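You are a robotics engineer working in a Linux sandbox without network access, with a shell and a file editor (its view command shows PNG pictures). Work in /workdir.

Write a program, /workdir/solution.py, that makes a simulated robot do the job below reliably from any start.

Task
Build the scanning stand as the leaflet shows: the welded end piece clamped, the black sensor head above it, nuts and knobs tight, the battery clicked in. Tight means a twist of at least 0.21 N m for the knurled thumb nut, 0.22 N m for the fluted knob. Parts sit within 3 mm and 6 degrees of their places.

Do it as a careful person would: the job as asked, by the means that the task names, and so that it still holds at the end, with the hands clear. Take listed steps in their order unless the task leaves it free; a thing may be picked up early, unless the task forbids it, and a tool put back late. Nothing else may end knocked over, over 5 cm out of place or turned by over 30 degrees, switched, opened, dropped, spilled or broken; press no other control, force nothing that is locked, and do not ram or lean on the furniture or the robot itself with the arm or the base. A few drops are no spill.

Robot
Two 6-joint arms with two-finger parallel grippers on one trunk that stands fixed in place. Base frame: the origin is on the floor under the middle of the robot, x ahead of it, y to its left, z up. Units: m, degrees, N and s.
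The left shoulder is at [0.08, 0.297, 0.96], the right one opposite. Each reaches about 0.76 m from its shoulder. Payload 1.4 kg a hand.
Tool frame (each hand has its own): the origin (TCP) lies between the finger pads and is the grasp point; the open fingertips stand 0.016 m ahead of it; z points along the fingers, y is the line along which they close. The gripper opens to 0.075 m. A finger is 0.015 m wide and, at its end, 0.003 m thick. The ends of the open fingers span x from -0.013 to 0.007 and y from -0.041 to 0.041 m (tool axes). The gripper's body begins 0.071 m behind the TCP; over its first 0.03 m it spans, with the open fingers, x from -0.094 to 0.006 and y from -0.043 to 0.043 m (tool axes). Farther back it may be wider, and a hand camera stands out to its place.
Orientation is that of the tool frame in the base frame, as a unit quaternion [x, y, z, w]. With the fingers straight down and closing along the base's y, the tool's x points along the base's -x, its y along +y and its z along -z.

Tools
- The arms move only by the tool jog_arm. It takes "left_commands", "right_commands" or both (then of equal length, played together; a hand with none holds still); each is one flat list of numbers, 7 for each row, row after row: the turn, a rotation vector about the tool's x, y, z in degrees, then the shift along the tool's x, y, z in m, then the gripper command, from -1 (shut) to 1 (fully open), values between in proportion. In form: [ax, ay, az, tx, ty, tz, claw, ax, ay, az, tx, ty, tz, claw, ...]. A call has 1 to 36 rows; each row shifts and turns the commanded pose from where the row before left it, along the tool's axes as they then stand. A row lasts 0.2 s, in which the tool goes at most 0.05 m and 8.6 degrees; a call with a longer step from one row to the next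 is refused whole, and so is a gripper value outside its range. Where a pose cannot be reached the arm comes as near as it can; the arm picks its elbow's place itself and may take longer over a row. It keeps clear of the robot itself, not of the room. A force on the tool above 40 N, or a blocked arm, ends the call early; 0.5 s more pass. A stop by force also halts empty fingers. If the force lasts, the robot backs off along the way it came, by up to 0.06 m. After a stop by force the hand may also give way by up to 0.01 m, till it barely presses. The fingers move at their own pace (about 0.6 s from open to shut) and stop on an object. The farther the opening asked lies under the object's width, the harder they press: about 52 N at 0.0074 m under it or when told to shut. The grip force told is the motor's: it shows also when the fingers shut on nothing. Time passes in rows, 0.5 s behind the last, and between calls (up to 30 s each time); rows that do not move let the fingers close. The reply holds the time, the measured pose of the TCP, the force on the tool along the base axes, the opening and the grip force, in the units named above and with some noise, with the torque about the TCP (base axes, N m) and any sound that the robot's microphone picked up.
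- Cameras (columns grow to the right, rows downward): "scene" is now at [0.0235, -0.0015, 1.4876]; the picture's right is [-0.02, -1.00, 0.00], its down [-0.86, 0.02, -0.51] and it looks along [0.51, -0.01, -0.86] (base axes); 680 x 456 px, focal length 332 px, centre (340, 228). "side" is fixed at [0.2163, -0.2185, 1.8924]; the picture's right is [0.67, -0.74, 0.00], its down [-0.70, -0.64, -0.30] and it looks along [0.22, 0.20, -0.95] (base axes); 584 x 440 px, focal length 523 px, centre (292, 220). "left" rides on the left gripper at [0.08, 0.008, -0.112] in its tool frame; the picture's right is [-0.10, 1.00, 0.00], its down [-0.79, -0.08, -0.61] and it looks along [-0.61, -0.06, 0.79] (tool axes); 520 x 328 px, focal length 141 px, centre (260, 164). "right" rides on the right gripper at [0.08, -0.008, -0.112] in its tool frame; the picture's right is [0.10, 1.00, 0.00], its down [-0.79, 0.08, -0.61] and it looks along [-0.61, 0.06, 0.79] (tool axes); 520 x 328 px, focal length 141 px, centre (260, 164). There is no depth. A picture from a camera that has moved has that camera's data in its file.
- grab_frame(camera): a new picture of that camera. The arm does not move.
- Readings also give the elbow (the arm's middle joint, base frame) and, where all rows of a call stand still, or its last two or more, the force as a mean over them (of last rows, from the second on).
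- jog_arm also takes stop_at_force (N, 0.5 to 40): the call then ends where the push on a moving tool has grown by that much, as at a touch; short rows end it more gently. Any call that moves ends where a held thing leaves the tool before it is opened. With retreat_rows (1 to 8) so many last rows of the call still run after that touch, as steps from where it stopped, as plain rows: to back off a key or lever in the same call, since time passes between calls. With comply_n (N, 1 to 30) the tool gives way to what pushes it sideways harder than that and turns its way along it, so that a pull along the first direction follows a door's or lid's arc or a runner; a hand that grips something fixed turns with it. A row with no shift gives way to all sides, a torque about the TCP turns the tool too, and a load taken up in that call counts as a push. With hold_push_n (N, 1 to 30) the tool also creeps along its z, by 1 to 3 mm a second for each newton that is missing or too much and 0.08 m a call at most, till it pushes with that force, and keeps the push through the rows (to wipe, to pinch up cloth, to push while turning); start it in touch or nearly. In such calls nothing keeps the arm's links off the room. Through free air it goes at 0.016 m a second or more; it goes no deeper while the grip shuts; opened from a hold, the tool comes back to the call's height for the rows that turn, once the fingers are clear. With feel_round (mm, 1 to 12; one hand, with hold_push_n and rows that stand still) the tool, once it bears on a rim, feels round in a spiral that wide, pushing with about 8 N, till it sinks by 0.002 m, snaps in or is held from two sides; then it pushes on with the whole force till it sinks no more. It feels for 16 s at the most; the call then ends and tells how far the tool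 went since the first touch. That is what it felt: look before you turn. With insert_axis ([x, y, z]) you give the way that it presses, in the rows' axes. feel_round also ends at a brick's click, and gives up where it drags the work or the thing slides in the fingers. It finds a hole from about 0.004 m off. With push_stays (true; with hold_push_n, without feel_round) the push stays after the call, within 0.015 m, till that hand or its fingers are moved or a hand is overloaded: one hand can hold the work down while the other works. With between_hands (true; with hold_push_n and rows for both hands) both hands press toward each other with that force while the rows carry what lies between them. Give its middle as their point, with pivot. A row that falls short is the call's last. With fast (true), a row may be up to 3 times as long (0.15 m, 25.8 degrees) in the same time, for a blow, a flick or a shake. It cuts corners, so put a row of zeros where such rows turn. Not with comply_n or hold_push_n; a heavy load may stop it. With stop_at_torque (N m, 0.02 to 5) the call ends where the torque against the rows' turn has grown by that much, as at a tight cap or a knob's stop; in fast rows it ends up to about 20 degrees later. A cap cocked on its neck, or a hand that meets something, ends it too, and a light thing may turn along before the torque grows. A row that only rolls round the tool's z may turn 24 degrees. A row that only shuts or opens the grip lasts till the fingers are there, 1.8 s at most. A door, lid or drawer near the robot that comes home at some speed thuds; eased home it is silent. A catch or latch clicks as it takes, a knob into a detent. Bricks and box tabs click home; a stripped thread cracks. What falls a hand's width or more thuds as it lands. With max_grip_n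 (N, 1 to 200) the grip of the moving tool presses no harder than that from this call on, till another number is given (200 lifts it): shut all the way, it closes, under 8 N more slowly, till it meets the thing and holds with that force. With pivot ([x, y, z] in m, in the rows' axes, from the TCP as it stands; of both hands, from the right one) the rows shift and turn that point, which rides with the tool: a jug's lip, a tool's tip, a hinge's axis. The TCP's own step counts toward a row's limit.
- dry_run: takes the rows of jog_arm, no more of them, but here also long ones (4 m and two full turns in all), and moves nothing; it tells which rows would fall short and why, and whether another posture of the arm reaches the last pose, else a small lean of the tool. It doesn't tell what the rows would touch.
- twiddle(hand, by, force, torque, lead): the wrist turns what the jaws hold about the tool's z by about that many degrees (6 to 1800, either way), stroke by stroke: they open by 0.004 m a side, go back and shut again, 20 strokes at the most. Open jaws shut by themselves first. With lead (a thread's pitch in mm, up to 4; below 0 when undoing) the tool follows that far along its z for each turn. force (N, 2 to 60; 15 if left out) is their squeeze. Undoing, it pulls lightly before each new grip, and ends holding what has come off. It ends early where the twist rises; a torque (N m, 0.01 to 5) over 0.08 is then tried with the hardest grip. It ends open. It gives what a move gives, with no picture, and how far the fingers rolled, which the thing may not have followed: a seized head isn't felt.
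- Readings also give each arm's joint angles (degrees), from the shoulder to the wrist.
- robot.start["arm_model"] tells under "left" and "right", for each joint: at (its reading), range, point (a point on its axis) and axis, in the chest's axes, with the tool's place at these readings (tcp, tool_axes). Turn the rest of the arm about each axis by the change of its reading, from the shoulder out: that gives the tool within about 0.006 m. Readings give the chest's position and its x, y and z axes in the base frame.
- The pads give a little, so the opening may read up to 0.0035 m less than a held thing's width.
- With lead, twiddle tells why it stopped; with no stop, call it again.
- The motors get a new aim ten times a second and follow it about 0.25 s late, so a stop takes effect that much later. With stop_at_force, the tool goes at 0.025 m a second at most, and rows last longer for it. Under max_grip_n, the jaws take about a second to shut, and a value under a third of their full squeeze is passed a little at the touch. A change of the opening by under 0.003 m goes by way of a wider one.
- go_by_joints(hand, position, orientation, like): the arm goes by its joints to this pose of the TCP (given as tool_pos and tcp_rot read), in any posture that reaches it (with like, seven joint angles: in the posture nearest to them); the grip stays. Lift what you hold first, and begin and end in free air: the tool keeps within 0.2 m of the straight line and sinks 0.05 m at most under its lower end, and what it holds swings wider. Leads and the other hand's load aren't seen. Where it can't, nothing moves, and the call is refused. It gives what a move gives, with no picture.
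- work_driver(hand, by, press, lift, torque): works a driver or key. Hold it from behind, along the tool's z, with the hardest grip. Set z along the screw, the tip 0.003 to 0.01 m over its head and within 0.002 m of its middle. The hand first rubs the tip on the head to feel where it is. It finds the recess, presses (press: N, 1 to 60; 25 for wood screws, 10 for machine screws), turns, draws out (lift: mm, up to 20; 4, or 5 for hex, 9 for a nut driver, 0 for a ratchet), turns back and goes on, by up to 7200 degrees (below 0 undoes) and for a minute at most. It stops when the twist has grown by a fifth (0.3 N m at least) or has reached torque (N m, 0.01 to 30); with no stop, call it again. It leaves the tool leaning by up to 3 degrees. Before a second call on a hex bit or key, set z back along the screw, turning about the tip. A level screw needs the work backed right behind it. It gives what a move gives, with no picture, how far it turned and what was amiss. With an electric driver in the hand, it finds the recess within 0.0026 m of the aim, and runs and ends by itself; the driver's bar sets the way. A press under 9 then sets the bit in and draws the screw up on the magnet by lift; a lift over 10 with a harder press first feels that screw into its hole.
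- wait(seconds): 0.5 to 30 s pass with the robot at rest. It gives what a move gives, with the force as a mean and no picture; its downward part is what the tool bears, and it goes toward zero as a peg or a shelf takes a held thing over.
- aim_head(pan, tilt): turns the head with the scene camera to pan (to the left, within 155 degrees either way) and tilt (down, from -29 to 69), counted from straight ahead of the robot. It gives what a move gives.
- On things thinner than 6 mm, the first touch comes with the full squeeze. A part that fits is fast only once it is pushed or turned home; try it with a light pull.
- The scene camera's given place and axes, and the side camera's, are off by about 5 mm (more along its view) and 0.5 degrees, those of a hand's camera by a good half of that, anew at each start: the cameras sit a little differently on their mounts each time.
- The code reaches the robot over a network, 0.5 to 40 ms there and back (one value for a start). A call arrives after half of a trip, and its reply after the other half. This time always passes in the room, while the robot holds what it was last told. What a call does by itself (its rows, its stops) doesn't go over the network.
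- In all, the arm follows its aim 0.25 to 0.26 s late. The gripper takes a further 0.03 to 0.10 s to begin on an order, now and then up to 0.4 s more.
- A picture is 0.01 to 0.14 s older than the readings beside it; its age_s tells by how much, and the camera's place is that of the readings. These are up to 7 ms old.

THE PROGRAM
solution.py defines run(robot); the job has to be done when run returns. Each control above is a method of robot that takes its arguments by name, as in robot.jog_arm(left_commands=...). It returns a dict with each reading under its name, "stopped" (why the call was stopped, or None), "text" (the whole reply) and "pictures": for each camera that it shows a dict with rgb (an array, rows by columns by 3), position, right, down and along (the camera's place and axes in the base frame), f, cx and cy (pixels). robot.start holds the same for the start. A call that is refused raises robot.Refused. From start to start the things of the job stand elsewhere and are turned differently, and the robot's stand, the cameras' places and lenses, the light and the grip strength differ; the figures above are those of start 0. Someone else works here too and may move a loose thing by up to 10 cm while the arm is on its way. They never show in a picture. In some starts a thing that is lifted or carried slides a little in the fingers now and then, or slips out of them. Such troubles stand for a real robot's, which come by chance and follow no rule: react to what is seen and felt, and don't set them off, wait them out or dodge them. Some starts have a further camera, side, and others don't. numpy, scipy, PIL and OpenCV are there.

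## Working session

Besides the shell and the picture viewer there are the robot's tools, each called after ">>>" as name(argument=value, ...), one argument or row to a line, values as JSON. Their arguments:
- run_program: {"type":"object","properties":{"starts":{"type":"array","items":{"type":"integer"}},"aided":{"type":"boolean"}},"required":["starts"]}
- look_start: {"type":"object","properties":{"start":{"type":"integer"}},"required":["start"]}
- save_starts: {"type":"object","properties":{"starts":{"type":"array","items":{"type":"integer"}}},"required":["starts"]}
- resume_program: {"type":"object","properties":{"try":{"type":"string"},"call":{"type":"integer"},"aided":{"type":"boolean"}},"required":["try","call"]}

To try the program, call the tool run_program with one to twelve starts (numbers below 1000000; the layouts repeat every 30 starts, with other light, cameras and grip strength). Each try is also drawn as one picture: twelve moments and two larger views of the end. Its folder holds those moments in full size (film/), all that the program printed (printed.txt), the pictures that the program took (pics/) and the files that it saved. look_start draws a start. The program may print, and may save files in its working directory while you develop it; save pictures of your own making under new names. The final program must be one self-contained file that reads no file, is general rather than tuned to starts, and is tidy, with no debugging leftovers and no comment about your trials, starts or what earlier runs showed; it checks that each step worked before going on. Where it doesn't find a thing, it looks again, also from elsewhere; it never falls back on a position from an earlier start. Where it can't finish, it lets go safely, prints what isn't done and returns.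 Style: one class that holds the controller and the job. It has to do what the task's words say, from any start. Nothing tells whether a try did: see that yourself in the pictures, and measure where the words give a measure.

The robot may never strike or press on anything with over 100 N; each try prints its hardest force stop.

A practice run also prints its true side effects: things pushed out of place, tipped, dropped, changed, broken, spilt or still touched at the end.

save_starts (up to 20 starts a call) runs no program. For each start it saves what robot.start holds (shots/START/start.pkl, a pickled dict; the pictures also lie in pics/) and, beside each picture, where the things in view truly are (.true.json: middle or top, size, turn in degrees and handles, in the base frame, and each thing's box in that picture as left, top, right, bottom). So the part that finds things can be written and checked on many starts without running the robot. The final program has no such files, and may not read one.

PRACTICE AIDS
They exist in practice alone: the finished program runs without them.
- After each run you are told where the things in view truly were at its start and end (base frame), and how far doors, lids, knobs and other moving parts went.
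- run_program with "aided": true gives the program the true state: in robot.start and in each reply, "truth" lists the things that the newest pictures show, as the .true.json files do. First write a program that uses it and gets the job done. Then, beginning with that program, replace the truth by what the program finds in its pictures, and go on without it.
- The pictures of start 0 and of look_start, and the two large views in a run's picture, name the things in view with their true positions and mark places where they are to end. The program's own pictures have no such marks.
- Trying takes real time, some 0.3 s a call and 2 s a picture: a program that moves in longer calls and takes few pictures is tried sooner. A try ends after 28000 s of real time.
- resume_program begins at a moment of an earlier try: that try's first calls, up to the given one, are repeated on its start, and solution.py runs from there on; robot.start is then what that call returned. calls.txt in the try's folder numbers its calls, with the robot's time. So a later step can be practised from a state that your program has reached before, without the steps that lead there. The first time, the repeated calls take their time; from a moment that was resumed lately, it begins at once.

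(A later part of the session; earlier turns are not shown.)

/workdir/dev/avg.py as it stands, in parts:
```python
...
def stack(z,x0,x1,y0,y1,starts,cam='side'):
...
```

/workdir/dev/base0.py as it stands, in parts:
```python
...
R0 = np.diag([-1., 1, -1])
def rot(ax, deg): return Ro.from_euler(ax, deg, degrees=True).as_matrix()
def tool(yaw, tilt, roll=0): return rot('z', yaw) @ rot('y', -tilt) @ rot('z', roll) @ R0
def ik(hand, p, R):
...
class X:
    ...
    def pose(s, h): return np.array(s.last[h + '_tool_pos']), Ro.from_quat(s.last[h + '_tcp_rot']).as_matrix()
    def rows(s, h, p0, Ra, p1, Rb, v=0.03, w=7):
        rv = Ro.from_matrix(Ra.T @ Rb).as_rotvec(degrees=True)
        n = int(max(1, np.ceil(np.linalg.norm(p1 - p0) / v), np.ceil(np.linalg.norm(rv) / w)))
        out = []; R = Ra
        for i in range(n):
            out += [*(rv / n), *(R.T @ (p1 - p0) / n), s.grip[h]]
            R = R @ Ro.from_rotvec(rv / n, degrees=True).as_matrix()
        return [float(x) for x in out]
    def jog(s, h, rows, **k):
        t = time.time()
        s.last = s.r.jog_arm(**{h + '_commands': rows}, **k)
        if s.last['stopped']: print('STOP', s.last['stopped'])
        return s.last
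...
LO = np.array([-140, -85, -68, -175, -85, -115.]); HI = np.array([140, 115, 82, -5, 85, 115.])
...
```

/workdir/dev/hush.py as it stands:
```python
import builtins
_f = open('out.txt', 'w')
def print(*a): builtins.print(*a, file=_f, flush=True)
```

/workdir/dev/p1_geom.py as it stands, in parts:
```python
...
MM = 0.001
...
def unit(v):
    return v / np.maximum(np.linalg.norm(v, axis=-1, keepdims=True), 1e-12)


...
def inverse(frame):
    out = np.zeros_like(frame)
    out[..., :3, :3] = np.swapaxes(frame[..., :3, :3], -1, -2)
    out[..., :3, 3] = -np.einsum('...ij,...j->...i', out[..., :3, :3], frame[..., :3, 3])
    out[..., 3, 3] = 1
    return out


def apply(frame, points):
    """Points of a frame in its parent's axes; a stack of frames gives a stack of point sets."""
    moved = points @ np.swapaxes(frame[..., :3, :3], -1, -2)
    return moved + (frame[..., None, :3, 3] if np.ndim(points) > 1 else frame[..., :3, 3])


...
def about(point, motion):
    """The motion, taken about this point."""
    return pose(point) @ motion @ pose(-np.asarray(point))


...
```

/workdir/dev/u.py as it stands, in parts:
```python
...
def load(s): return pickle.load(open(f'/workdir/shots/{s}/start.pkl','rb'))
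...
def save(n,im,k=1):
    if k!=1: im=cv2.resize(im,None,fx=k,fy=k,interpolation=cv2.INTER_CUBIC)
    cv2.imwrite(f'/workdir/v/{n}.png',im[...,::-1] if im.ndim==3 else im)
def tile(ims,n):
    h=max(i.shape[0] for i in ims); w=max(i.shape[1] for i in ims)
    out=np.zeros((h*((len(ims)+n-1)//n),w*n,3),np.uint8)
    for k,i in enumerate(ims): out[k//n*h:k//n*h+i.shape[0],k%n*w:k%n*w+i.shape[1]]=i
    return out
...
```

```bash
cd /workdir/runs; for s in 3 28 20; do head -1 006_start$s/out.txt; tail -1 006_start$s/out.txt; done; sed -n '2,16p' 006_start3/out.txt | cut -c1-170; tail -17 006_start3/out.txt | cut -c1-150
```

```text
1798032950.9132743
1798033011.8156054
1798032950.9113278
1798033009.9208202
1798032952.5209713
1798033012.1753922
right 15 1.99 [ 0.25 -0.55  1.03] err mm [ 1.1  1.8 -0.1] deg [-0.51  0.15 -0.14] F [-2.7, 6.1, -4.8] [-0.09, -0.06, -0.08]
left 7 0.87 [0.25 0.55 1.03] err mm [-0.7  0.4  0.2] deg [ 0.64 -0.02 -0.59] F [-3.6, -4.6, -4.0] [0.1, 0.01, -0.08]
right 14 1.68 [ 0.36 -0.15  0.97] err mm [-1.4 -2.7  0.4] deg [-0.13 -0.6  -0.19] F [-6.3, -3.2, -2.4] [-0.01, -0.1, -0.02]
right 6 1.0 [ 0.5152 -0.1281  0.926 ] err mm [-3.0027 -3.0636  1.4488] deg [ 0.69  0.64 -0.66] F [-2.5, -3.0, -0.3] [0.04, 0.07, -0.05]
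snap 0.6093671321868896
right 11 1.46 [ 0.3529 -0.1898  0.95  ] err mm [4.6016 1.0284 0.4562] deg [ 0.34 -0.69 -0.73] F [4.1, 2.8, 0.9] [0.1, -0.04, -0.06]
snap 0.5971682071685791
right 6 1.01 [ 0.4342 -0.2513  0.9348] err mm [-4.9778  0.4364 -1.9188] deg [-0.35  0.43  0.59] F [-6.6, 0.0, -2.4] [-0.08, -0.01, 0.05]
snap 0.4557967185974121
right 8 1.18 [ 0.3103 -0.078   0.9151] err mm [-0.2941  0.6925 -1.9203] deg [ 0.57 -0.04  0.27] F [-1.4, -5.9, -0.7] [-0.01, 0.05, 0.11]
snap 0.513866662979126
right 8 1.11 [ 0.4542 -0.1908  0.9608] err mm [ 0.1353 -1.2409  2.9142] deg [-0.2  -0.67  0.29] F [-8.4, -1.9, -3.7] [-0.08, -0.11, 0.05]
snap 0.4324193000793457
right 9 1.33 [0.3385 0.0442 0.942 ] err mm [ 2.3403 -2.4432  4.2056] deg [ 0.31 -0.69 -0.48] F [-7.8, -8.4, -3.5] [0.0, -0.07, -0.03]
snap 0.7930712699890137
right 4 0.63 [ 0.47 -0.03  0.85] err mm [-1.8 -0.3  4.1] deg [-0.12 -0.25 -0.22] F [-8.7, -6.6, -2.0] [0.02, -0.04, -0.02]
right 1 0.39 [ 0.469  -0.0283  0.85  ] err mm [-1.     -1.0321  4.    ] deg [-0.12 -0.25 -0.22] F [-4.9, -3.9, -0.9] [-0.04, -0.04, -0.02]
right 1 0.34 [ 0.468  -0.0265  0.85  ] err mm [-0.2    -0.8641  5.1   ] deg [ 0.04 -0.46 -0.07] F [-4.2, -3.6, -0.5] [-0.04, -0.04, 0.04]
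right 1 0.5 [ 0.465  -0.0213  0.85  ] err mm [ 0.6    -2.7603  4.9   ] deg [ 0.01 -0.47  0.15] F [-3.0, -2.3, -0.5] [0.0, 0.01, 0.03]
right 1 0.47 [ 0.466  -0.0231  0.85  ] err mm [-0.2    -1.3282  4.8   ] deg [ 0.01 -0.47  0.15] F [-4.4, -3.8, 0.2] [-0.02, -0.02, 0.02]
right 1 0.49 [ 0.468  -0.0265  0.85  ] err mm [-1.      0.2359  5.1   ] deg [ 0.15 -0.43 -0.06] F [1.6, 1.4, 1.8] [-0.03, -0.01, -0.09]
right 1 0.34 [ 0.47 -0.03  0.85] err mm [-1.4  1.6  4.9] deg [ 0.06 -0.46 -0.18] F [-2.0, -1.7, 0.3] [-0.01, -0.01, -0.06]
right 1 0.39 [ 0.47 -0.03  0.86] err mm [-3.3  0.  -3.3] deg [-0.22  0.07 -0.1 ] F [-3.9, -1.7, -2.3] [0.01, -0.1, -0.05]
right 1 0.38 [ 0.47 -0.03  0.85] err mm [-0.3  2.   6.6] deg [ 0.27 -0.75 -0.29] F [-1.4, 0.2, 1.4] [-0.06, 0.02, -0.07]
right 1 0.42 [ 0.4787 -0.025   0.85  ] err mm [-1.8603  0.7     4.3   ] deg [ 0.13 -0.67 -0.3 ] F [-9.3, -6.0, -1.7] [0.0, -0.09, -0.03]
right 1 0.45 [ 0.47 -0.03  0.85] err mm [-1.8  0.1 -8.1] deg [-0.74  0.77 -0.25] F [5.1, 4.1, -0.8] [-0.04, 0.02, -0.05]
right 2 0.47 [ 0.47 -0.03  0.85] err mm [-0.5 -1.9 -6.3] deg [-0.25  0.68 -0.71] F [6.5, 4.9, 0.4] [0.02, 0.04, -0.05]
right 1 0.43 [ 0.47 -0.03  0.85] err mm [-0.7 -1.8 -6.5] deg [-0.5   0.64  0.27] F [4.5, 3.5, -0.5] [-0.04, 0.01, 0.01]
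right 1 0.42 [ 0.47 -0.03  0.85] err mm [-2.5 -0.2 -6.5] deg [-0.56  0.55  0.59] F [5.0, 1.8, -0.6] [-0.1, -0.04, 0.03]
right 2 0.51 [ 0.47 -0.03  0.85] err mm [-1.7  0.1 -6.6] deg [-0.71  0.59  0.51] F [0.3, 0.5, -0.4] [-0.02, -0.04, 0.03]
right 2 0.49 [ 0.47 -0.03  0.85] err mm [-1.  -2.  -6.3] deg [-0.22  0.81 -0.67] F [2.2, 1.8, -1.5] [-0.01, 0.01, -0.1]
1798033011.8156054
```

```bash
cd /workdir/dev && cat > an1.py <<'EOF'
from u import *
from base0 import *
np.set_printoptions(precision=2,suppress=True,linewidth=200,floatmode='fixed',sign=' ')
g = np.random.default_rng(1); C=[];h='right'
while len(C) < 22:
    p = np.array([g.uniform(.3, .56), g.uniform(-.3, .12), g.uniform(.86, .98)]); az = np.degrees(np.arctan2(p[1] + .3, p[0] - .06))
    R = rot('z', az) @ rot('x', g.uniform(-25, 25)) @ tool(0, g.uniform(-5, 35), g.uniform(-90, 90))
    q, sl = ik(h, p, R)
    if sl < .01 or (q < LO).any() or (q > HI).any(): continue
    C.append(q)
p = np.array([.47, -.03, .85])
for d, r in [([0,0,0],0),([0, .002, 0], 0), ([0, .004, 0], 0), ([0, .01, 0], 0), ([0, .008, 0], 0), ([0, .004, 0], 0), ([0, 0, 0], 0), ([0, 0, .01], 0), ([0, 0, 0], 0), ([.01, 0, 0], 0), ([0, 0, 0], 0), ([0, 0, 0], 8), ([0, 0, 0], 6), ([0, 0, 0], 0), ([0, 0, 0], -8), ([0, 0, 0], 0)]:
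    C.append(ik(h, p + rot('z', 30) @ d, tool(30, 15, r))[0])
C=np.array(C)
for s in (3,28,20):
    L=[l for l in pickle.load(open(f'../runs/006_start{s}/log.pkl','rb')) if l['cam']=='right']
    M=np.array([ik(h,np.array(l['rd']['right_tool_pos']),Ro.from_quat(l['rd']['right_tcp_rot']).as_matrix())[0] for l in L])
    J=np.array([l['rd']['right_joint angles'] for l in L])[:,[0,1,3,4,5,6]]; J=(J-[0,0,90,90,90,0])*[1,1,1,1,-1,-1]
    print('ik vs read',(M-J).mean(0),(M-J).std(0))
    e=(C-M)[1:22]*np.sign(np.diff(C,axis=0))[:21]; print('lag',e.mean(0),e.std(0),'bias',(C-M)[:22].mean(0))
    if s==3:
        for i in range(1,len(C)): print(np.clip(C[i]-C[i-1],-9.99,9.99),np.clip(M[i]-M[i-1],-9.99,9.99) if i>21 else '',C[i]-M[i])
EOF
python3 an1.py
```

```text
ik vs read [-0.00  0.01  0.00 -0.00  0.02  0.00] [ 0.04  0.08  0.11  0.09  0.06  0.06]
lag [ 0.20  0.57  0.23  0.20  0.31  0.39] [ 0.13  0.54  0.56  0.48  0.24  0.21] bias [-0.00  0.08 -0.01 -0.07 -0.10  0.04]
[ 5.97 -9.99  9.99  5.77  9.99  9.99]  [ 0.26 -0.56  0.54  0.67  0.22  0.46]
[-9.99  8.19 -8.27 -8.66  9.99 -4.32]  [-0.26  0.54 -0.93 -0.18  0.15 -0.42]
[ 9.99 -0.19  9.99 -5.73 -9.99 -9.99]  [ 0.01  0.27 -0.74  1.09 -0.31 -0.23]
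[-9.99  9.99 -9.99  9.99  9.99 -9.99]  [ 0.01  0.67 -0.40  0.31  0.32 -0.40]
[ 9.99  9.99 -9.99  9.99  9.99  9.99]  [ 0.31  0.97 -0.68  0.43  0.34  0.15]
[-9.99 -9.99  9.99 -9.99  7.42 -9.99]  [-0.41 -0.55  0.41 -0.32  0.37 -0.10]
[-6.13  5.16  1.88 -5.81 -6.30 -9.99]  [-0.47  0.53  0.44 -0.38 -0.38 -0.19]
[ 9.99  9.99 -9.99  9.99 -9.99  9.99]  [ 0.34  0.79 -0.17 -0.95 -0.68  0.53]
[-9.99  4.65 -9.99  9.99  9.51 -9.99]  [-0.09 -0.99  0.41  0.06  0.19 -0.71]
[ 9.99 -1.51  9.99 -8.26 -8.09  9.99]  [ 0.11  0.60 -0.05 -0.12 -0.70  0.48]
[ 9.99 -9.99  9.99 -9.99  9.99  9.99]  [ 0.10 -0.78  0.77 -0.65  0.41  0.40]
[-9.99  8.80 -9.99  2.90 -9.99  2.78]  [-0.18  1.05 -1.17  0.53 -0.46  0.03]
[ 9.99 -9.99  9.99  7.62 -6.11  9.99]  [ 0.11 -0.92  0.68  0.39 -0.59  0.71]
[-2.78  9.99 -9.99  9.99  9.79 -9.99]  [-0.18  0.64  0.16 -0.18  0.19 -0.52]
[ 9.99 -4.77  6.60 -9.99  9.99  3.73]  [ 0.35 -1.23  0.68 -0.71  0.30  0.22]
[-3.78 -9.99  9.99 -9.99  1.62  9.99]  [-0.33 -0.53  0.35 -0.42  0.10  0.79]
[ 9.99  9.99 -9.99  9.99 -9.99 -9.99]  [ 0.06  0.46  0.55 -0.32 -0.39 -0.13]
[ 9.99 -0.11 -8.98 -2.17  4.12 -9.99]  [ 0.15 -0.85  0.21 -0.39 -0.47 -0.56]
[-9.99 -9.99  9.99 -9.99  9.01 -9.99]  [-0.31 -0.86  0.48 -0.43  0.37 -0.27]
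[-9.99  9.99 -9.99  9.99  2.32  9.99]  [-0.17  0.62 -0.35  0.15 -0.02  0.38]
[ 9.99  8.10  5.98  3.42 -7.30 -9.99]  [ 0.07  1.27 -1.03  0.69 -0.42 -0.43]
[-9.99  2.45 -1.21 -6.36  1.85  0.98] [-9.99  2.91 -1.70 -5.54  1.10  0.24] [-0.17  0.82 -0.54 -0.13  0.33  0.31]
[ 0.23  0.04 -0.07  0.03 -0.06 -0.23] [ 0.11  0.11 -0.18  0.07 -0.03 -0.11] [-0.05  0.74 -0.43 -0.17  0.30  0.20]
[ 0.23  0.04 -0.07  0.04 -0.06 -0.23] [ 0.19 -0.10 -0.05 -0.11  0.00 -0.05] [-0.01  0.88 -0.45 -0.02  0.24  0.02]
[ 0.70  0.13 -0.24  0.12 -0.18 -0.67] [ 0.47  0.03 -0.01 -0.01 -0.10 -0.24] [ 0.22  0.98 -0.68  0.10  0.15 -0.42]
[-0.23 -0.05  0.08 -0.04  0.06  0.22] [-0.04  0.00  0.02 -0.02  0.01  0.04] [ 0.03  0.93 -0.61  0.08  0.20 -0.23]
[-0.47 -0.08  0.15 -0.08  0.12  0.45] [-0.31 -0.09  0.10 -0.06  0.16  0.07] [-0.13  0.94 -0.56  0.06  0.16  0.15]
[-0.47 -0.07  0.14 -0.07  0.12  0.45] [-0.28  0.09 -0.12  0.06 -0.05  0.17] [-0.32  0.77 -0.30 -0.07  0.33  0.43]
[ 0.00 -0.38 -1.61  1.99  0.00  0.00] [-0.06 -0.06 -0.35  1.00  0.10  0.12] [-0.26  0.46 -1.56  0.92  0.23  0.31]
[ 0.00  0.38  1.61 -1.99  0.00  0.00] [ 0.02 -0.11  0.31 -1.15 -0.11 -0.19] [-0.28  0.95 -0.26  0.08  0.34  0.50]
[-0.07  3.00 -5.46  2.47  0.02  0.07] [-0.07  2.62 -4.22  1.75 -0.05  0.08] [-0.28  1.33 -1.50  0.80  0.41  0.49]
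[ 0.07 -3.00  5.46 -2.47 -0.02 -0.07] [-0.02 -0.45  3.53 -1.40  0.09  0.04] [-0.19 -1.22  0.43 -0.27  0.30  0.38]
[ 0.72  0.00  0.02 -0.01 -0.19  7.31] [ 0.31 -0.49  0.53 -0.37  0.16  7.16] [ 0.21 -0.72 -0.08  0.09 -0.04  0.53]
[-0.18  0.02 -0.04  0.02  0.05 -1.83] [-0.07  0.10 -0.14  0.14  0.04 -0.92] [ 0.11 -0.80  0.02 -0.02 -0.03 -0.38]
[-0.54 -0.02  0.03 -0.01  0.14 -5.48] [-0.23 -0.24  0.42 -0.23  0.05 -5.44] [-0.20 -0.58 -0.38  0.20  0.06 -0.42]
[-0.71 -0.21  0.40 -0.20  0.18 -7.31] [-0.70  0.17 -0.28  0.21  0.05 -7.38] [-0.21 -0.97  0.31 -0.22  0.19 -0.36]
[ 0.71  0.21 -0.40  0.20 -0.18  7.31] [ 0.28 -0.07  0.05 -0.04  0.15  6.46] [ 0.22 -0.69 -0.14  0.03 -0.14  0.50]
ik vs read [-0.00  0.01 -0.02  0.02  0.00  0.00] [ 0.04  0.07  0.12  0.11  0.06  0.07]
lag [ 0.28  0.60  0.23  0.54  0.42  0.27] [ 0.11  0.55  0.61  0.58  0.31  0.15] bias [ 0.02  0.05  0.10 -0.30 -0.08  0.09]
ik vs read [ 0.01  0.01 -0.02  0.01 -0.02  0.00] [ 0.04  0.07  0.10  0.09  0.06  0.06]
lag [ 0.23  0.58  0.33  0.38  0.38  0.48] [ 0.16  0.55  0.57  0.54  0.32  0.20] bias [ 0.13  0.01  0.02 -0.13 -0.16 -0.00]
```

```bash
cd /workdir/dev && cat >> base0.py <<'EOF'
def fk(hand, q):
    s = 1 if hand == 'left' else -1
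    R = rot('z', q[0]); p = np.array([.06, .3 * s, .96]) + R @ [.02, 0, 0]
    for ax, a, d in zip('yyyxz', q[1:], ([0, 0, .264], [.245, 0, .06], [0, 0, -.074], [0, 0, 0], [-.044, 0, -.1663])):
        R = R @ rot(ax, a); p = p + R @ d
    return p, R @ R0
EOF
cat > e4.py <<'EOF'
def run(robot):
    x = X(robot); g = np.random.default_rng(1); h = 'right'; D = []
    def go(h, p, R, still=1, tag=''):
        p = np.array(p, float); rows = x.rows(h, *x.cmd[h], p, R) + [0, 0, 0, 0, 0, 0, 1.] * still
        for i in range(0, len(rows), 252): x.jog(h, rows[i:i + 252])
        x.cmd[h] = (p, R); D.append((tag, p, R, *x.pose(h), x.last[h + '_joint angles'], x.last[h + '_wrist_force'], x.last[h + '_moment'], x.last['t']))
    go('left', [0.25, 0.55, 1.03], tool(45, 10))
    p0 = np.array([.47, -.03, .85]); R = tool(30, 20); go(h, p0, R); q0 = ik(h, p0, R)[0]
    for j in range(6):
        for a in (2, 2, 2.3, 2.6, 2.2, 1.8, 1.4, 1.0, .6, 0.2, 0):
            go(h, *fk(h, q0 + np.eye(6)[j] * a), tag='j%d' % j)
    b = np.array([.25, .75, .65, .35, .35, .4])
    for k in range(12):
        goal = p0 + g.normal(0, .003, 3); qg = ik(h, goal, R)[0]
        for it in range(3):
            d = qg - ik(h, *x.pose(h))[0]
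            go(h, *fk(h, qg + b * np.clip(d / .08, -1, 1)), tag='c')
            print(k, it, (x.pose(h)[0] - goal) * 1000)
    r = robot.go_by_joints(hand=h, position=[.47, -.03, .86], orientation=list(Ro.from_matrix(R).as_quat())); print(x.last['t'], r['text'])
    pickle.dump(D, open('D.pkl', 'wb'))
EOF
cat hush.py base0.py e4.py > ../solution.py
```

```text
(no output)
```

>>> run_program(
  starts=[3],
  aided=true,
)

```text
start 3: the program ran to its end; ended at 99 s after 105 calls; force stops 0; side effects: none; picture: runs/007_start3/film.png
truly, at the start (base frame, m): rest button middle [0.628, 0.139, 0.754], turned 79.0 degrees; rest button middle [0.281, 0.209, 0.754], turned -120.0 degrees; rest button middle [0.384, 0.468, 0.754], turned 6.0 degrees; locating pin middle [0.283, 0.357, 0.761], turned 149.0 degrees; locating pin middle [0.496, 0.183, 0.761], turned 146.0 degrees; reference target middle [0.522, 0.276, 0.768], turned 139.0 degrees; reference target middle [0.602, 0.21, 0.768], turned 78.0 degrees; welded end piece middle [0.36, -0.252, 0.761], turned 16.0 degrees; strap clamp middle [0.463, 0.375, 0.754], turned -90.0 degrees; strap clamp middle [0.517, 0.375, 0.754], turned -90.0 degrees; square post middle [0.595, 0.35, 0.83], turned -90.0 degrees; square post middle [0.595, 0.286, 0.83], turned -90.0 degrees; sensor bridge middle [0.326, 0.0, 0.762], turned -90.0 degrees; black sensor head middle [0.724, -0.298, 0.78], turned 104.0 degrees; knurled thumb nut middle [0.505, 0.481, 0.748], turned -153.0 degrees; knurled thumb nut middle [0.568, 0.461, 0.748], turned -45.0 degrees
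truly, at the end (base frame, m): rest button middle [0.628, 0.139, 0.754], turned 79.0 degrees; rest button middle [0.281, 0.209, 0.754], turned -120.0 degrees; rest button middle [0.384, 0.468, 0.754], turned 6.0 degrees; locating pin middle [0.283, 0.357, 0.761], turned 149.0 degrees; locating pin middle [0.496, 0.183, 0.761], turned 146.0 degrees; reference target middle [0.522, 0.276, 0.768], turned 139.0 degrees; reference target middle [0.602, 0.21, 0.768], turned 78.0 degrees; welded end piece middle [0.36, -0.252, 0.761], turned 16.0 degrees; strap clamp middle [0.463, 0.375, 0.754], turned -90.0 degrees; strap clamp middle [0.517, 0.375, 0.754], turned -90.0 degrees; square post middle [0.595, 0.35, 0.83], turned -90.0 degrees; square post middle [0.595, 0.286, 0.83], turned -90.0 degrees; sensor bridge middle [0.326, 0.0, 0.762], turned -90.0 degrees; black sensor head middle [0.724, -0.298, 0.78], turned 104.0 degrees; knurled thumb nut middle [0.505, 0.481, 0.748], turned -153.0 degrees; knurled thumb nut middle [0.568, 0.461, 0.748], turned -45.0 degrees
```

```bash
cd /workdir/dev && cat > an2.py <<'EOF'
from base0 import *
np.set_printoptions(precision=2,suppress=True,linewidth=200,floatmode='fixed',sign=' ')
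D=pickle.load(open('../runs/007_start3/D.pkl','rb'));h='right'
q0=ik(h,D[1][1],D[1][2])[0]
def tau(q,F,M):
    p,R=fk(h,q);o=[]
    for j in range(6):
        p1,R1=fk(h,q+np.eye(6)[j]*.01); o.append(((p1-p)@F+Ro.from_matrix(R1@R.T).as_rotvec()@M)/np.radians(.01))
    return np.array(o)
for j in range(6):
    E=[d for d in D if d[0]=='j%d'%j]
    C=np.array([ik(h,d[1],d[2])[0] for d in E]); M=(np.array([d[5] for d in E])[:,[0,1,3,4,5,6]]-[0,0,90,90,90,0])*[1,1,1,1,-1,-1]
    print(j,'cmd',(C-q0)[:,j]);print('  mea',(M-q0)[:,j],'others range',np.ptp(M,axis=0)); print('  tau',np.array([-tau(m,np.array(d[6]),np.array(d[7]))[j] for m,d in zip(M,E)]))
EOF
python3 an2.py; head -40 ../runs/007_start3/out.txt | awk '{printf "%s%s", $0, (NR%3?"  ":"\n")}' | sed -E 's/([0-9]\.[0-9])[0-9]+/\1/g'
```

```text
0 cmd [ 2.00  2.00  2.30  2.60  2.20  1.80  1.40  1.00  0.60  0.20  0.00]
  mea [ 1.92  1.92  2.22  2.52  2.42  2.22  1.82  1.32  1.02  0.52  0.32] others range [ 2.20  0.70  1.40  0.60  0.10  0.10]
  tau [-0.26  0.27  0.65  0.12  0.06  0.07 -0.04 -0.24  0.24 -0.25 -0.22]
1 cmd [ 2.00  2.00  2.30  2.60  2.20  1.80  1.40  1.00  0.60  0.20  0.00]
  mea [ 1.03  1.03  1.53  1.63  1.63  1.63  1.63  1.63  1.53  1.53  1.53] others range [ 0.10  0.60  0.20  0.30  0.20  0.00]
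  tau [ 0.86  0.59  0.28  0.89  0.08 -0.13 -0.79 -0.64 -0.29 -0.37 -1.05]
2 cmd [ 2.00  2.00  2.30  2.60  2.20  1.80  1.40  1.00  0.60  0.20  0.00]
  mea [ 1.26  1.26  1.26  1.96  2.06  1.96  1.96  1.36  1.36  0.46  0.46] others range [ 0.00  0.20  1.60  0.50  0.10  0.10]
  tau [ 1.62  1.52  1.29  1.49  1.74 -0.39  0.22 -1.01 -0.18  0.65 -0.15]
3 cmd [ 2.00  2.00  2.30  2.60  2.20  1.80  1.40  1.00  0.60  0.20  0.00]
  mea [ 1.28  1.28  2.28  2.18  2.18  2.08  2.18  1.38  0.58  0.58  0.58] others range [ 0.00  0.10  0.60  1.70  0.10  0.10]
  tau [ 0.44  0.30 -0.32  0.39  0.61  1.70 -0.41  0.07  0.10  0.58 -0.12]
4 cmd [ 2.00  2.00  2.30  2.60  2.20  1.80  1.40  1.00  0.60  0.20 -0.00]
  mea [ 1.49  1.49  1.79  1.99  1.99  1.89  1.59  1.59  1.09  0.19  0.19] others range [ 0.20  0.10  0.10  0.10  1.80  0.10]
  tau [-0.04 -0.01  0.06 -0.06 -0.21 -0.16  0.06 -0.09 -0.11 -0.03 -0.29]
5 cmd [ 2.00  2.00  2.30  2.60  2.20  1.80  1.40  1.00  0.60  0.20 -0.00]
  mea [ 1.47  1.47  1.77  1.97  1.87  1.87  1.77  1.27  1.27  0.77  0.37] others range [ 0.10  0.00  0.00  0.20  0.10  1.60]
  tau [ 0.00  0.02  0.10  0.05  0.01  0.04  0.02 -0.05  0.01 -0.03 -0.01]
0 0 [1.1 1.2 1.4]  0 1 [-0.1 -1.1 -1.3]  0 2 [-0.5  0.0 -1.2]
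1 0 [-1.4 -0.7 -5.4]  1 1 [-0.9 -2.6 -4.3]  1 2 [-2.3 -0.9 -4.2]
2 0 [1.4 0.9 0.7]  2 1 [-0.5 -0.5 -2.1]  2 2 [-0.0 -0.2 -0.8]
3 0 [ 1.5 -0.1  2.3]  3 1 [-1.7 -0.3 -2.7]  3 2 [ 0.3 -0.8 -0.0]
4 0 [-1.1 -0.2 -3.2]  4 1 [ 0.3 -1.1 -1.3]  4 2 [-0.7 -0.1 -3.1]
5 0 [1.2 0.3 2.1]  5 1 [-1.3  0.1 -3.2]  5 2 [ 0.1 -0.6 -0.0]
6 0 [-2.2 -0.8 -6.0]  6 1 [ 2.0  0.1 -1.0]  6 2 [-3.4 -0.6 -3.0]
7 0 [ 0.9  1.0 -0.0]  7 1 [-1.7 -1.9 -3.2]  7 2 [-0.7  0.2 -1.1]
8 0 [-3.9 -1.4  -7.8]  8 1 [-1.8 -1.3  -4.5]  8 2 [-0.6 -0.1  -2.5]
9 0 [1.5 1.9 3.8 ]  9 1 [-1.3 -2.1 -3.4 ]  9 2 [-0.4  0.6 -0.1 ]
10 0 [-0.5  0.5  1.3]  10 1 [-0.4 -0.0  0.9]  10 2 [0.1 0.5 0.3]
11 0 [ 0.8 -0.6  0.8]  11 1 [-0.0 -1.0 -0.6]  11 2 [-0.7 -0.4 -0.3]
97.9 t: 98.6  left_tool_pos: [0.2, 0.5, 1.0]  left_tcp_rot: [-0.3, 0.9, 0.0, 0.0]
left_wrist_force: [-1.7, -0.2, -0.5]  
```

```bash
cd /workdir/dev && cat > p2_shapes.py <<'EOF'
# ----------------------------------------------------------------- shapes
# A shape is a set of convex solids and a table of edge samples. Each sample holds its place,
# its tangent, the normals of the two faces that meet there, and the length that it stands for.

def edge_samples(start, end, normal_a, normal_b, step=1.5):
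    length = np.linalg.norm(end - start)
    count = max(1, round(length / step))
    places = start + np.outer((np.arange(count) + 0.5) / count, end - start)
    rest = np.r_[(end - start) / length, normal_a, normal_b, length / count * MM]
    return np.c_[places * MM, np.tile(rest, (count, 1))]


def solid(points, step=1.5):
    """The convex solid round these points."""
    points = np.asarray(points, float)
    hull = ConvexHull(points)
    normals, edges = hull.equations[:, :3], []
    for face, (corners, neighbours) in enumerate(zip(hull.simplices, hull.neighbors)):
        for k, other in enumerate(neighbours):
            if other > face and normals[face] @ normals[other] < 0.9999:
                ends = points[np.delete(corners, k)]
                edges.append(edge_samples(*ends, normals[face], normals[other], step))
    planes = np.unique(hull.equations.round(5), axis=0) * [1, 1, 1, MM]
    return Record(edges=np.vstack(edges), solids=[(points[hull.vertices] * MM, planes)])


def corners_of(xs, ys, zs):
    return np.array([(x, y, z) for x in xs for y in ys for z in zs], float)


def box(length, width, low, high, x=0, y=0, step=1.5):
    xs, ys = (x - length / 2, x + length / 2), (y - width / 2, y + width / 2)
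    return solid(corners_of(xs, ys, (low, high)), step)


def rim(radius, z, x=0, y=0, count=24):
    turns = np.arange(count) * 2 * np.pi / count
    radius = radius * 2 / (1 + np.cos(np.pi / count))
    return np.c_[x + radius * np.cos(turns), y + radius * np.sin(turns), np.full(count, z)]


def lathed(*profile, x=0, y=0):
    """The round solid through these (radius, height) pairs."""
    return solid(np.vstack([rim(radius, z, x, y, 32) for radius, z in profile]))


def ball(radius, z):
    slopes = np.radians(np.linspace(-82, 82, 12))
    return lathed(*zip(radius * np.cos(slopes), z + radius * np.sin(slopes)))


def drawn(points, normal=Z):
    """A closed line on a face: the rim of a hole or the border of a marking."""
    edges = [edge_samples(a, b, normal, normal) for a, b in zip(points, np.roll(points, -1, 0))]
    return Record(edges=np.vstack(edges), solids=[])


def circle(radius, z, x=0, y=0, normal=Z):
    return drawn(rim(radius, z, x, y), normal)


def window(length, width, z, x=0, y=0):
    signs = np.array([(1, 1), (1, -1), (-1, -1), (-1, 1)])
    return drawn(np.c_[signs * (length / 2, width / 2) + (x, y), np.full(4, z)])


def joined(*pieces):
    shape = Record(edges=np.vstack([piece.edges for piece in pieces]),
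                   solids=[one for piece in pieces for one in piece.solids])
    shape.points = np.vstack([points for points, _ in shape.solids])
    shape.middle = (shape.points.min(0) + shape.points.max(0)) / 2
    shape.radius = np.linalg.norm(shape.points - shape.middle, axis=1).max()
    return shape


EOF
cat > p3_vision.py <<'EOF'
# ----------------------------------------------------------------- seeing
# A view is a picture with its camera's pose, focal length and centre.

def project(view, points):
    """Pixel places and depths of points."""
    local = apply(inverse(view.pose), points)
    depth = np.maximum(local[..., 2], 1e-3)
    return local[..., :2] / depth[..., None] * view.focal + view.centre, depth


def in_picture(view, pixels, border=3):
    size = np.array(view.rgb.shape[1::-1])
    return ((pixels > border) & (pixels < size - 1 - border)).all(-1)


def ray_to_height(view, pixels, height):
    """Where the rays through these pixels meet a level plane."""
    flat = (np.asarray(pixels, float) - view.centre) / view.focal
    rays = np.concatenate([flat, np.ones_like(flat[..., :1])], -1) @ view.pose[:3, :3].T
    eye = view.pose[:3, 3]
    return eye + rays * (height - eye[2]) / np.minimum(rays[..., 2:], -1e-3)


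def sample(image, pixels, smooth=cv2.INTER_LINEAR):
    grid = pixels.reshape(-1, pixels.shape[-2], 2).astype(np.float32)
    values = cv2.remap(image, grid, None, smooth, borderMode=cv2.BORDER_REPLICATE)
    return values.reshape(pixels.shape[:-1] + image.shape[2:])


def hidden(eye, points, bodies, margin):
    """Which points lie behind one of these (shape, pose) bodies, grown by the margin."""
    out = np.zeros(len(points), bool)
    for shape, frame in bodies:
        back = inverse(frame)
        starts, end = apply(back, points), apply(back, eye)
        rays = unit(end - starts)
        for corners, planes in shape.solids:
            middle = corners.mean(0)
            reach = np.linalg.norm(corners - middle, axis=1).max() + abs(margin)
            along = np.maximum(np.sum((middle - starts) * rays, 1), 0)
            miss = np.linalg.norm(starts + rays * along[:, None] - middle, axis=1)
            near = np.flatnonzero((miss < reach) & ~out)
            if len(near):
                first = starts[near] @ planes[:, :3].T + planes[:, 3] - margin
                fall = first - (planes[:, :3] @ end + planes[:, 3] - margin)
                cut = first / np.where(fall == 0, 1e-12, fall)
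                enter = np.where(fall >= 0, cut, 0).max(1).clip(0, None)
                leave = np.where(fall < 0, cut, 1).min(1).clip(None, 1)
                out[near] = enter < leave
    return out


def outline(view, shape, frame, screens=(), most=300):
    """The places and tangents, in the shape's axes, of its edges that show in the view."""
    edges, eye = shape.edges, view.pose[:3, 3]
    to_eye = unit(apply(inverse(frame), eye) - edges[:, :3])
    face_a, face_b = np.sum(to_eye * edges[:, 6:9], 1), np.sum(to_eye * edges[:, 9:12], 1)
    bend = np.sum(edges[:, 6:9] * edges[:, 9:12], 1)
    sharp = (bend < 0.75) | (bend > 0.99995)
    edges = edges[(face_a * face_b < 0) | sharp & (np.minimum(face_a, face_b) > 0.15)]
    points = apply(frame, edges[:, :3])
    pixels, depth = project(view, points)
    ahead = project(view, apply(frame, edges[:, :3] + edges[:, 3:6] * edges[:, 12:]))[0]
    length = np.linalg.norm(ahead - pixels, axis=1) * (in_picture(view, pixels) & (depth > 0.02))
    marks = np.floor(np.cumsum(length) / max(1.0, length.sum() / most))
    picked = np.flatnonzero(np.diff(marks, prepend=0))
    picked = picked[~hidden(eye, points[picked], [(shape, frame)], -0.1 * MM)]
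    picked = picked[~hidden(eye, points[picked], screens, 1.5 * MM)]
    return edges[picked, :3], edges[picked, 3:6]


def pixels_and_normals(view, frame, places, tangents):
    pixels = project(view, apply(frame, places))[0]
    along = unit(project(view, apply(frame, places + tangents * 0.1 * MM))[0] - pixels)
    return pixels, np.stack([-along[..., 1], along[..., 0]], -1)


def edge_field(view, blur):
    """Edge strength from 0 to 1, as a vector at twice the edge's angle, blurred."""
    if blur not in view.fields:
        smooth = np.log(cv2.GaussianBlur(view.rgb, (0, 0), 0.7) + view.floor)
        dx, dy = (cv2.Sobel(smooth, -1, *order, scale=1 / 8) for order in ((1, 0), (0, 1)))
        field = np.dstack([(dx * dx - dy * dy).sum(2), (2 * dx * dy).sum(2)])
        field /= np.linalg.norm(field, axis=2, keepdims=True) + 0.006
        view.fields[blur] = cv2.GaussianBlur(field, (0, 0), blur) if blur else field
    return view.fields[blur]


def edge_support(view, frames, places, tangents, blur=0):
    """How well the outline lies on the picture's edges at each of these poses, up to 1."""
    pixels, normals = pixels_and_normals(view, frames, places, tangents)
    doubled = np.stack([normals[..., 0] ** 2 - normals[..., 1] ** 2,
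                        2 * normals[..., 0] * normals[..., 1]], -1)
    agreement = np.sum(sample(edge_field(view, blur), pixels) * doubled, -1)
    return (agreement * in_picture(view, pixels)).mean(-1)


def nearest_edges(view, pixels, normals, reach):
    """For each pixel, the step along its normal to the likeliest edge and that edge's weight."""
    steps = np.arange(-reach - 1, reach + 1.01, 0.5)
    line = pixels[:, None] + steps[:, None] * normals[:, None]
    aside = normals[:, None, ::-1] * (0.6, -0.6)
    profile = sum(sample(view.rgb, line + k * aside, cv2.INTER_CUBIC) for k in (-1, 1)) / 2
    level = profile.mean(1, keepdims=True) + view.floor
    slope = np.linalg.norm((profile[:, 2:] - profile[:, :-2]) / level, axis=2)
    before, here, after = slope[:, :-2], slope[:, 1:-1], slope[:, 2:]
    steps = steps[2:-2]
    strength = np.where((here >= before) & (here > after), here ** 2 / (here ** 2 + 0.015), 0)
    best = np.argmax(strength * np.exp(-(steps / reach) ** 2), 1)
    at = np.arange(len(best)), best
    curve = np.maximum(2 * here[at] - before[at] - after[at], 1e-6)
    return steps[best] + np.clip(0.25 * (after[at] - before[at]) / curve, -0.5, 0.5), strength[at]


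def fit(views, shape, frame, freedom, reaches=(4, 3, 2, 2), start=None, most=300):
    """Moves a shape onto the edges in these (view, screens) pairs.

    The columns of freedom are the motions about the shape's middle, each a shift and a rotation
    vector, by which it may be off frame at one sigma. Returns the pose, the amounts of these
    motions, what the pictures tell about the amounts, and the share of edges that were found.
    """
    middle = apply(frame, shape.middle)
    amounts = np.zeros(freedom.shape[1]) if start is None else start.copy()
    identity = np.eye(len(amounts))
    told, found, count = 0 * identity, 0.0, 0

    def moved():
        return about(middle, pose(*np.split(freedom @ amounts, 2))) @ frame

    for turn, reach in enumerate(reaches):
        now, rows = moved(), []
        if turn % 2 == 0:
            outlines = [outline(view, shape, now, screens, most) for view, screens in views]
        for (view, _), (places, tangents) in zip(views, outlines):
            if len(places) < 4:
                continue
            pixels, normals = pixels_and_normals(view, now, places, tangents)
            points = apply(now, places)
            pull = np.stack([np.sum((project(view, points + 1e-5 * axis)[0] - pixels) * normals, 1)
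                             for axis in (X, Y, Z)], 1) / 1e-5
            lever = np.cross(points - apply(now, shape.middle), pull)
            rows.append(np.column_stack([*nearest_edges(view, pixels, normals, reach),
                                         np.c_[pull, np.radians(lever)] @ freedom]))
        if not rows:
            break
        rows = np.vstack(rows)
        gaps, strength, effect = rows[:, 0], rows[:, 1], rows[:, 2:]
        step = 0 * amounts
        for width in reach * np.array([0.6, 0.4, 0.25, 0.2]):
            left = gaps - effect @ step
            weight = strength / (1 + (left / width) ** 2) ** 2 / (0.3 * reach) ** 2
            told = effect.T @ (effect * weight[:, None])
            step = np.linalg.solve(told + identity, effect.T @ (weight * gaps) - amounts)
        amounts += step
        count = len(gaps)
        found = np.mean((np.abs(gaps - effect @ step) < 0.8) & (strength > 0.2))
    return Record(pose=moved(), amounts=amounts, told=told, found=found, count=count)


EOF
cat > m0.py <<'EOF'
exec(open('p1_geom.py').read()+open('p2_shapes.py').read()+open('p3_vision.py').read())
import pickle,time
import u
np.set_printoptions(precision=2,suppress=True,linewidth=200,floatmode='fixed',sign=' ')
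def mkview(p):
    T=np.eye(4); T[:3,:3]=Rotation.from_matrix(np.stack([p['right'],p['down'],p['along']],1)).as_matrix(); T[:3,3]=p['position']
    rgb=p['rgb'].astype(np.float32)
    return Record(pose=T,focal=p['f'],centre=np.array([p['cx'],p['cy']])-.5,rgb=rgb,floor=np.float32(0.15*rgb.mean()),fields={})
def plate(H=18):
    P=[box(180,340,0,H,step=3)]
    for x,y in [(a,b) for a in(-62,62) for b in(-100,0,100)]+[(27,50),(27,-50),(-27,0),(-27,50),(-27,-50)]:
        ring=abs(x)==27 or x*y<0
        P.append(circle(11.5 if ring else 5,H,x,y))
    for s in(-1,1):
        P+=[box(32,32,H,H+30,0,148*s),window(19,19,H+30,0,148*s),lathed((4,H),(4,H+48),y=83*s)]+[box(4,14,H,H+6,14*k,103*s) for k in(-1,1)]
    return joined(*P)
def gripper(gap):
    P=[solid(corners_of((-94,8),(-48,48),(-105,-71))),lathed((33,-105),(33,-200),x=-44)]
    for s in(-1,1):
        g=gap/2; P.append(solid(np.r_[corners_of((-3,7),(s*g,s*(g+3)),(16,)),corners_of((-94,7),(s*g,s*(g+22)),(-55,-75))]))
    return joined(*P)
def overlay(view,items,k=3,crop=None):
    im=cv2.resize(view.rgb,None,fx=k,fy=k,interpolation=cv2.INTER_CUBIC); im=(255*(im.clip(0,255)/255)**.7).astype(np.uint8)
    for sh,fr,scr in items:
        pl,_=outline(view,sh,fr,scr,1500)
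        for p in project(view,apply(fr,pl))[0]:
            x,y=np.round((p+.5)*k-.5).astype(int); im[y:y+1+(k>4),x:x+1+(k>4)]=(0,255,0)
    if crop is not None:
        c,h=crop; x,y=((project(view,c)[0]+.5)*k).astype(int); im=cv2.getRectSubPix(im,(2*h,2*h),(int(x),int(y)))
    return im
def locate(view,sh,F,scr,sig=(.012,3.5),n=4000):
    eye=view.pose[:3,3]; mid=apply(F,sh.middle)
    B=np.zeros((6,6)); B[:3,:3]=np.eye(3)*sig[0]; B[3:,3:]=np.eye(3)*sig[1]
    for i in range(3): B[:3,3+i]=np.cross(np.radians(B[3:,3+i]),mid-eye)
    g=np.random.default_rng(0); pl,tg=outline(view,sh,F,scr,200)
    if len(pl)<20: return None
    A=g.normal(0,1,(n,6))
    for blur,sp in((5,.35),(3,.15),(2,0)):
        tw=A@B.T; sc=edge_support(view,about(mid,pose(tw[:,:3],tw[:,3:]))@F,pl,tg,blur); A=A[np.argsort(-sc)[:20]]
        if sp: A=np.repeat(A,60,0)+g.normal(0,sp,(1200,6))
    r=max((fit([(view,scr)],sh,F,B,(8,6,4,3,2,2),a,600) for a in A[:4]),key=lambda r:r.found)
    return r
EOF
cat > an3.py <<'EOF'
from m0 import *
sh=plate(); G=gripper(75); out={}
for s,F in((3,(.482,0,.74)),(28,(.482,0,.74)),(20,(.482,-.1,.74))):
    F=pose(F); L=[l for l in pickle.load(open(f'../runs/006_start{s}/log.pkl','rb')) if l['cam']=='right']; out[s]=[]; t=time.time()
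    for i,l in enumerate(L):
        v=mkview(l['pic']); T=pose(l['rd']['right_tool_pos'],Rotation.from_quat(l['rd']['right_tcp_rot']).as_rotvec(degrees=True))
        r=locate(v,sh,F,[(G,T)])
        out[s].append((T,v.pose,F@inverse(r.pose)@v.pose,r.found,r.count))
        if s==3 and i==22: u.save('a',overlay(v,[(sh,r.pose,[(G,T)])],3)[:620,150:1400])
    print(s,time.time()-t,np.array([o[3] for o in out[s]]))
pickle.dump(out,open('kin.pkl','wb'))
EOF
rm -f ../v/*; python3 an3.py
```

```text
3 17.70662784576416 [ 0.84  0.87  0.86  0.84  0.88  0.84  0.80  0.84  0.97  0.87  0.83  0.81  0.73  0.83  0.77  0.84  0.81  0.89  0.82  0.78  0.84  0.77  0.82  0.80  0.82  0.83  0.82  0.80  0.80  0.79  0.79  0.81  0.80
  0.83  0.81  0.81  0.74  0.82]
28 17.173216819763184 [ 0.92  0.90  0.89  0.94  0.94  0.90  0.84  0.86  0.95  0.91  0.93  0.82  0.91  0.91  0.89  0.95  0.89  0.96  0.86  0.83  0.92  0.79  0.82  0.80  0.80  0.80  0.81  0.81  0.80  0.81  0.81  0.84  0.81
  0.89  0.87  0.81  0.85  0.82]
20 18.714319229125977 [ 0.87  0.92  0.91  0.87  0.94  0.93  0.77  0.88  0.95  0.91  0.84  0.79  0.85  0.88  0.88  0.87  0.86  0.96  0.89  0.76  0.89  0.80  0.73  0.74  0.73  0.72  0.74  0.72  0.75  0.79  0.79  0.82  0.71
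  0.81  0.78  0.75  0.74  0.73]
```

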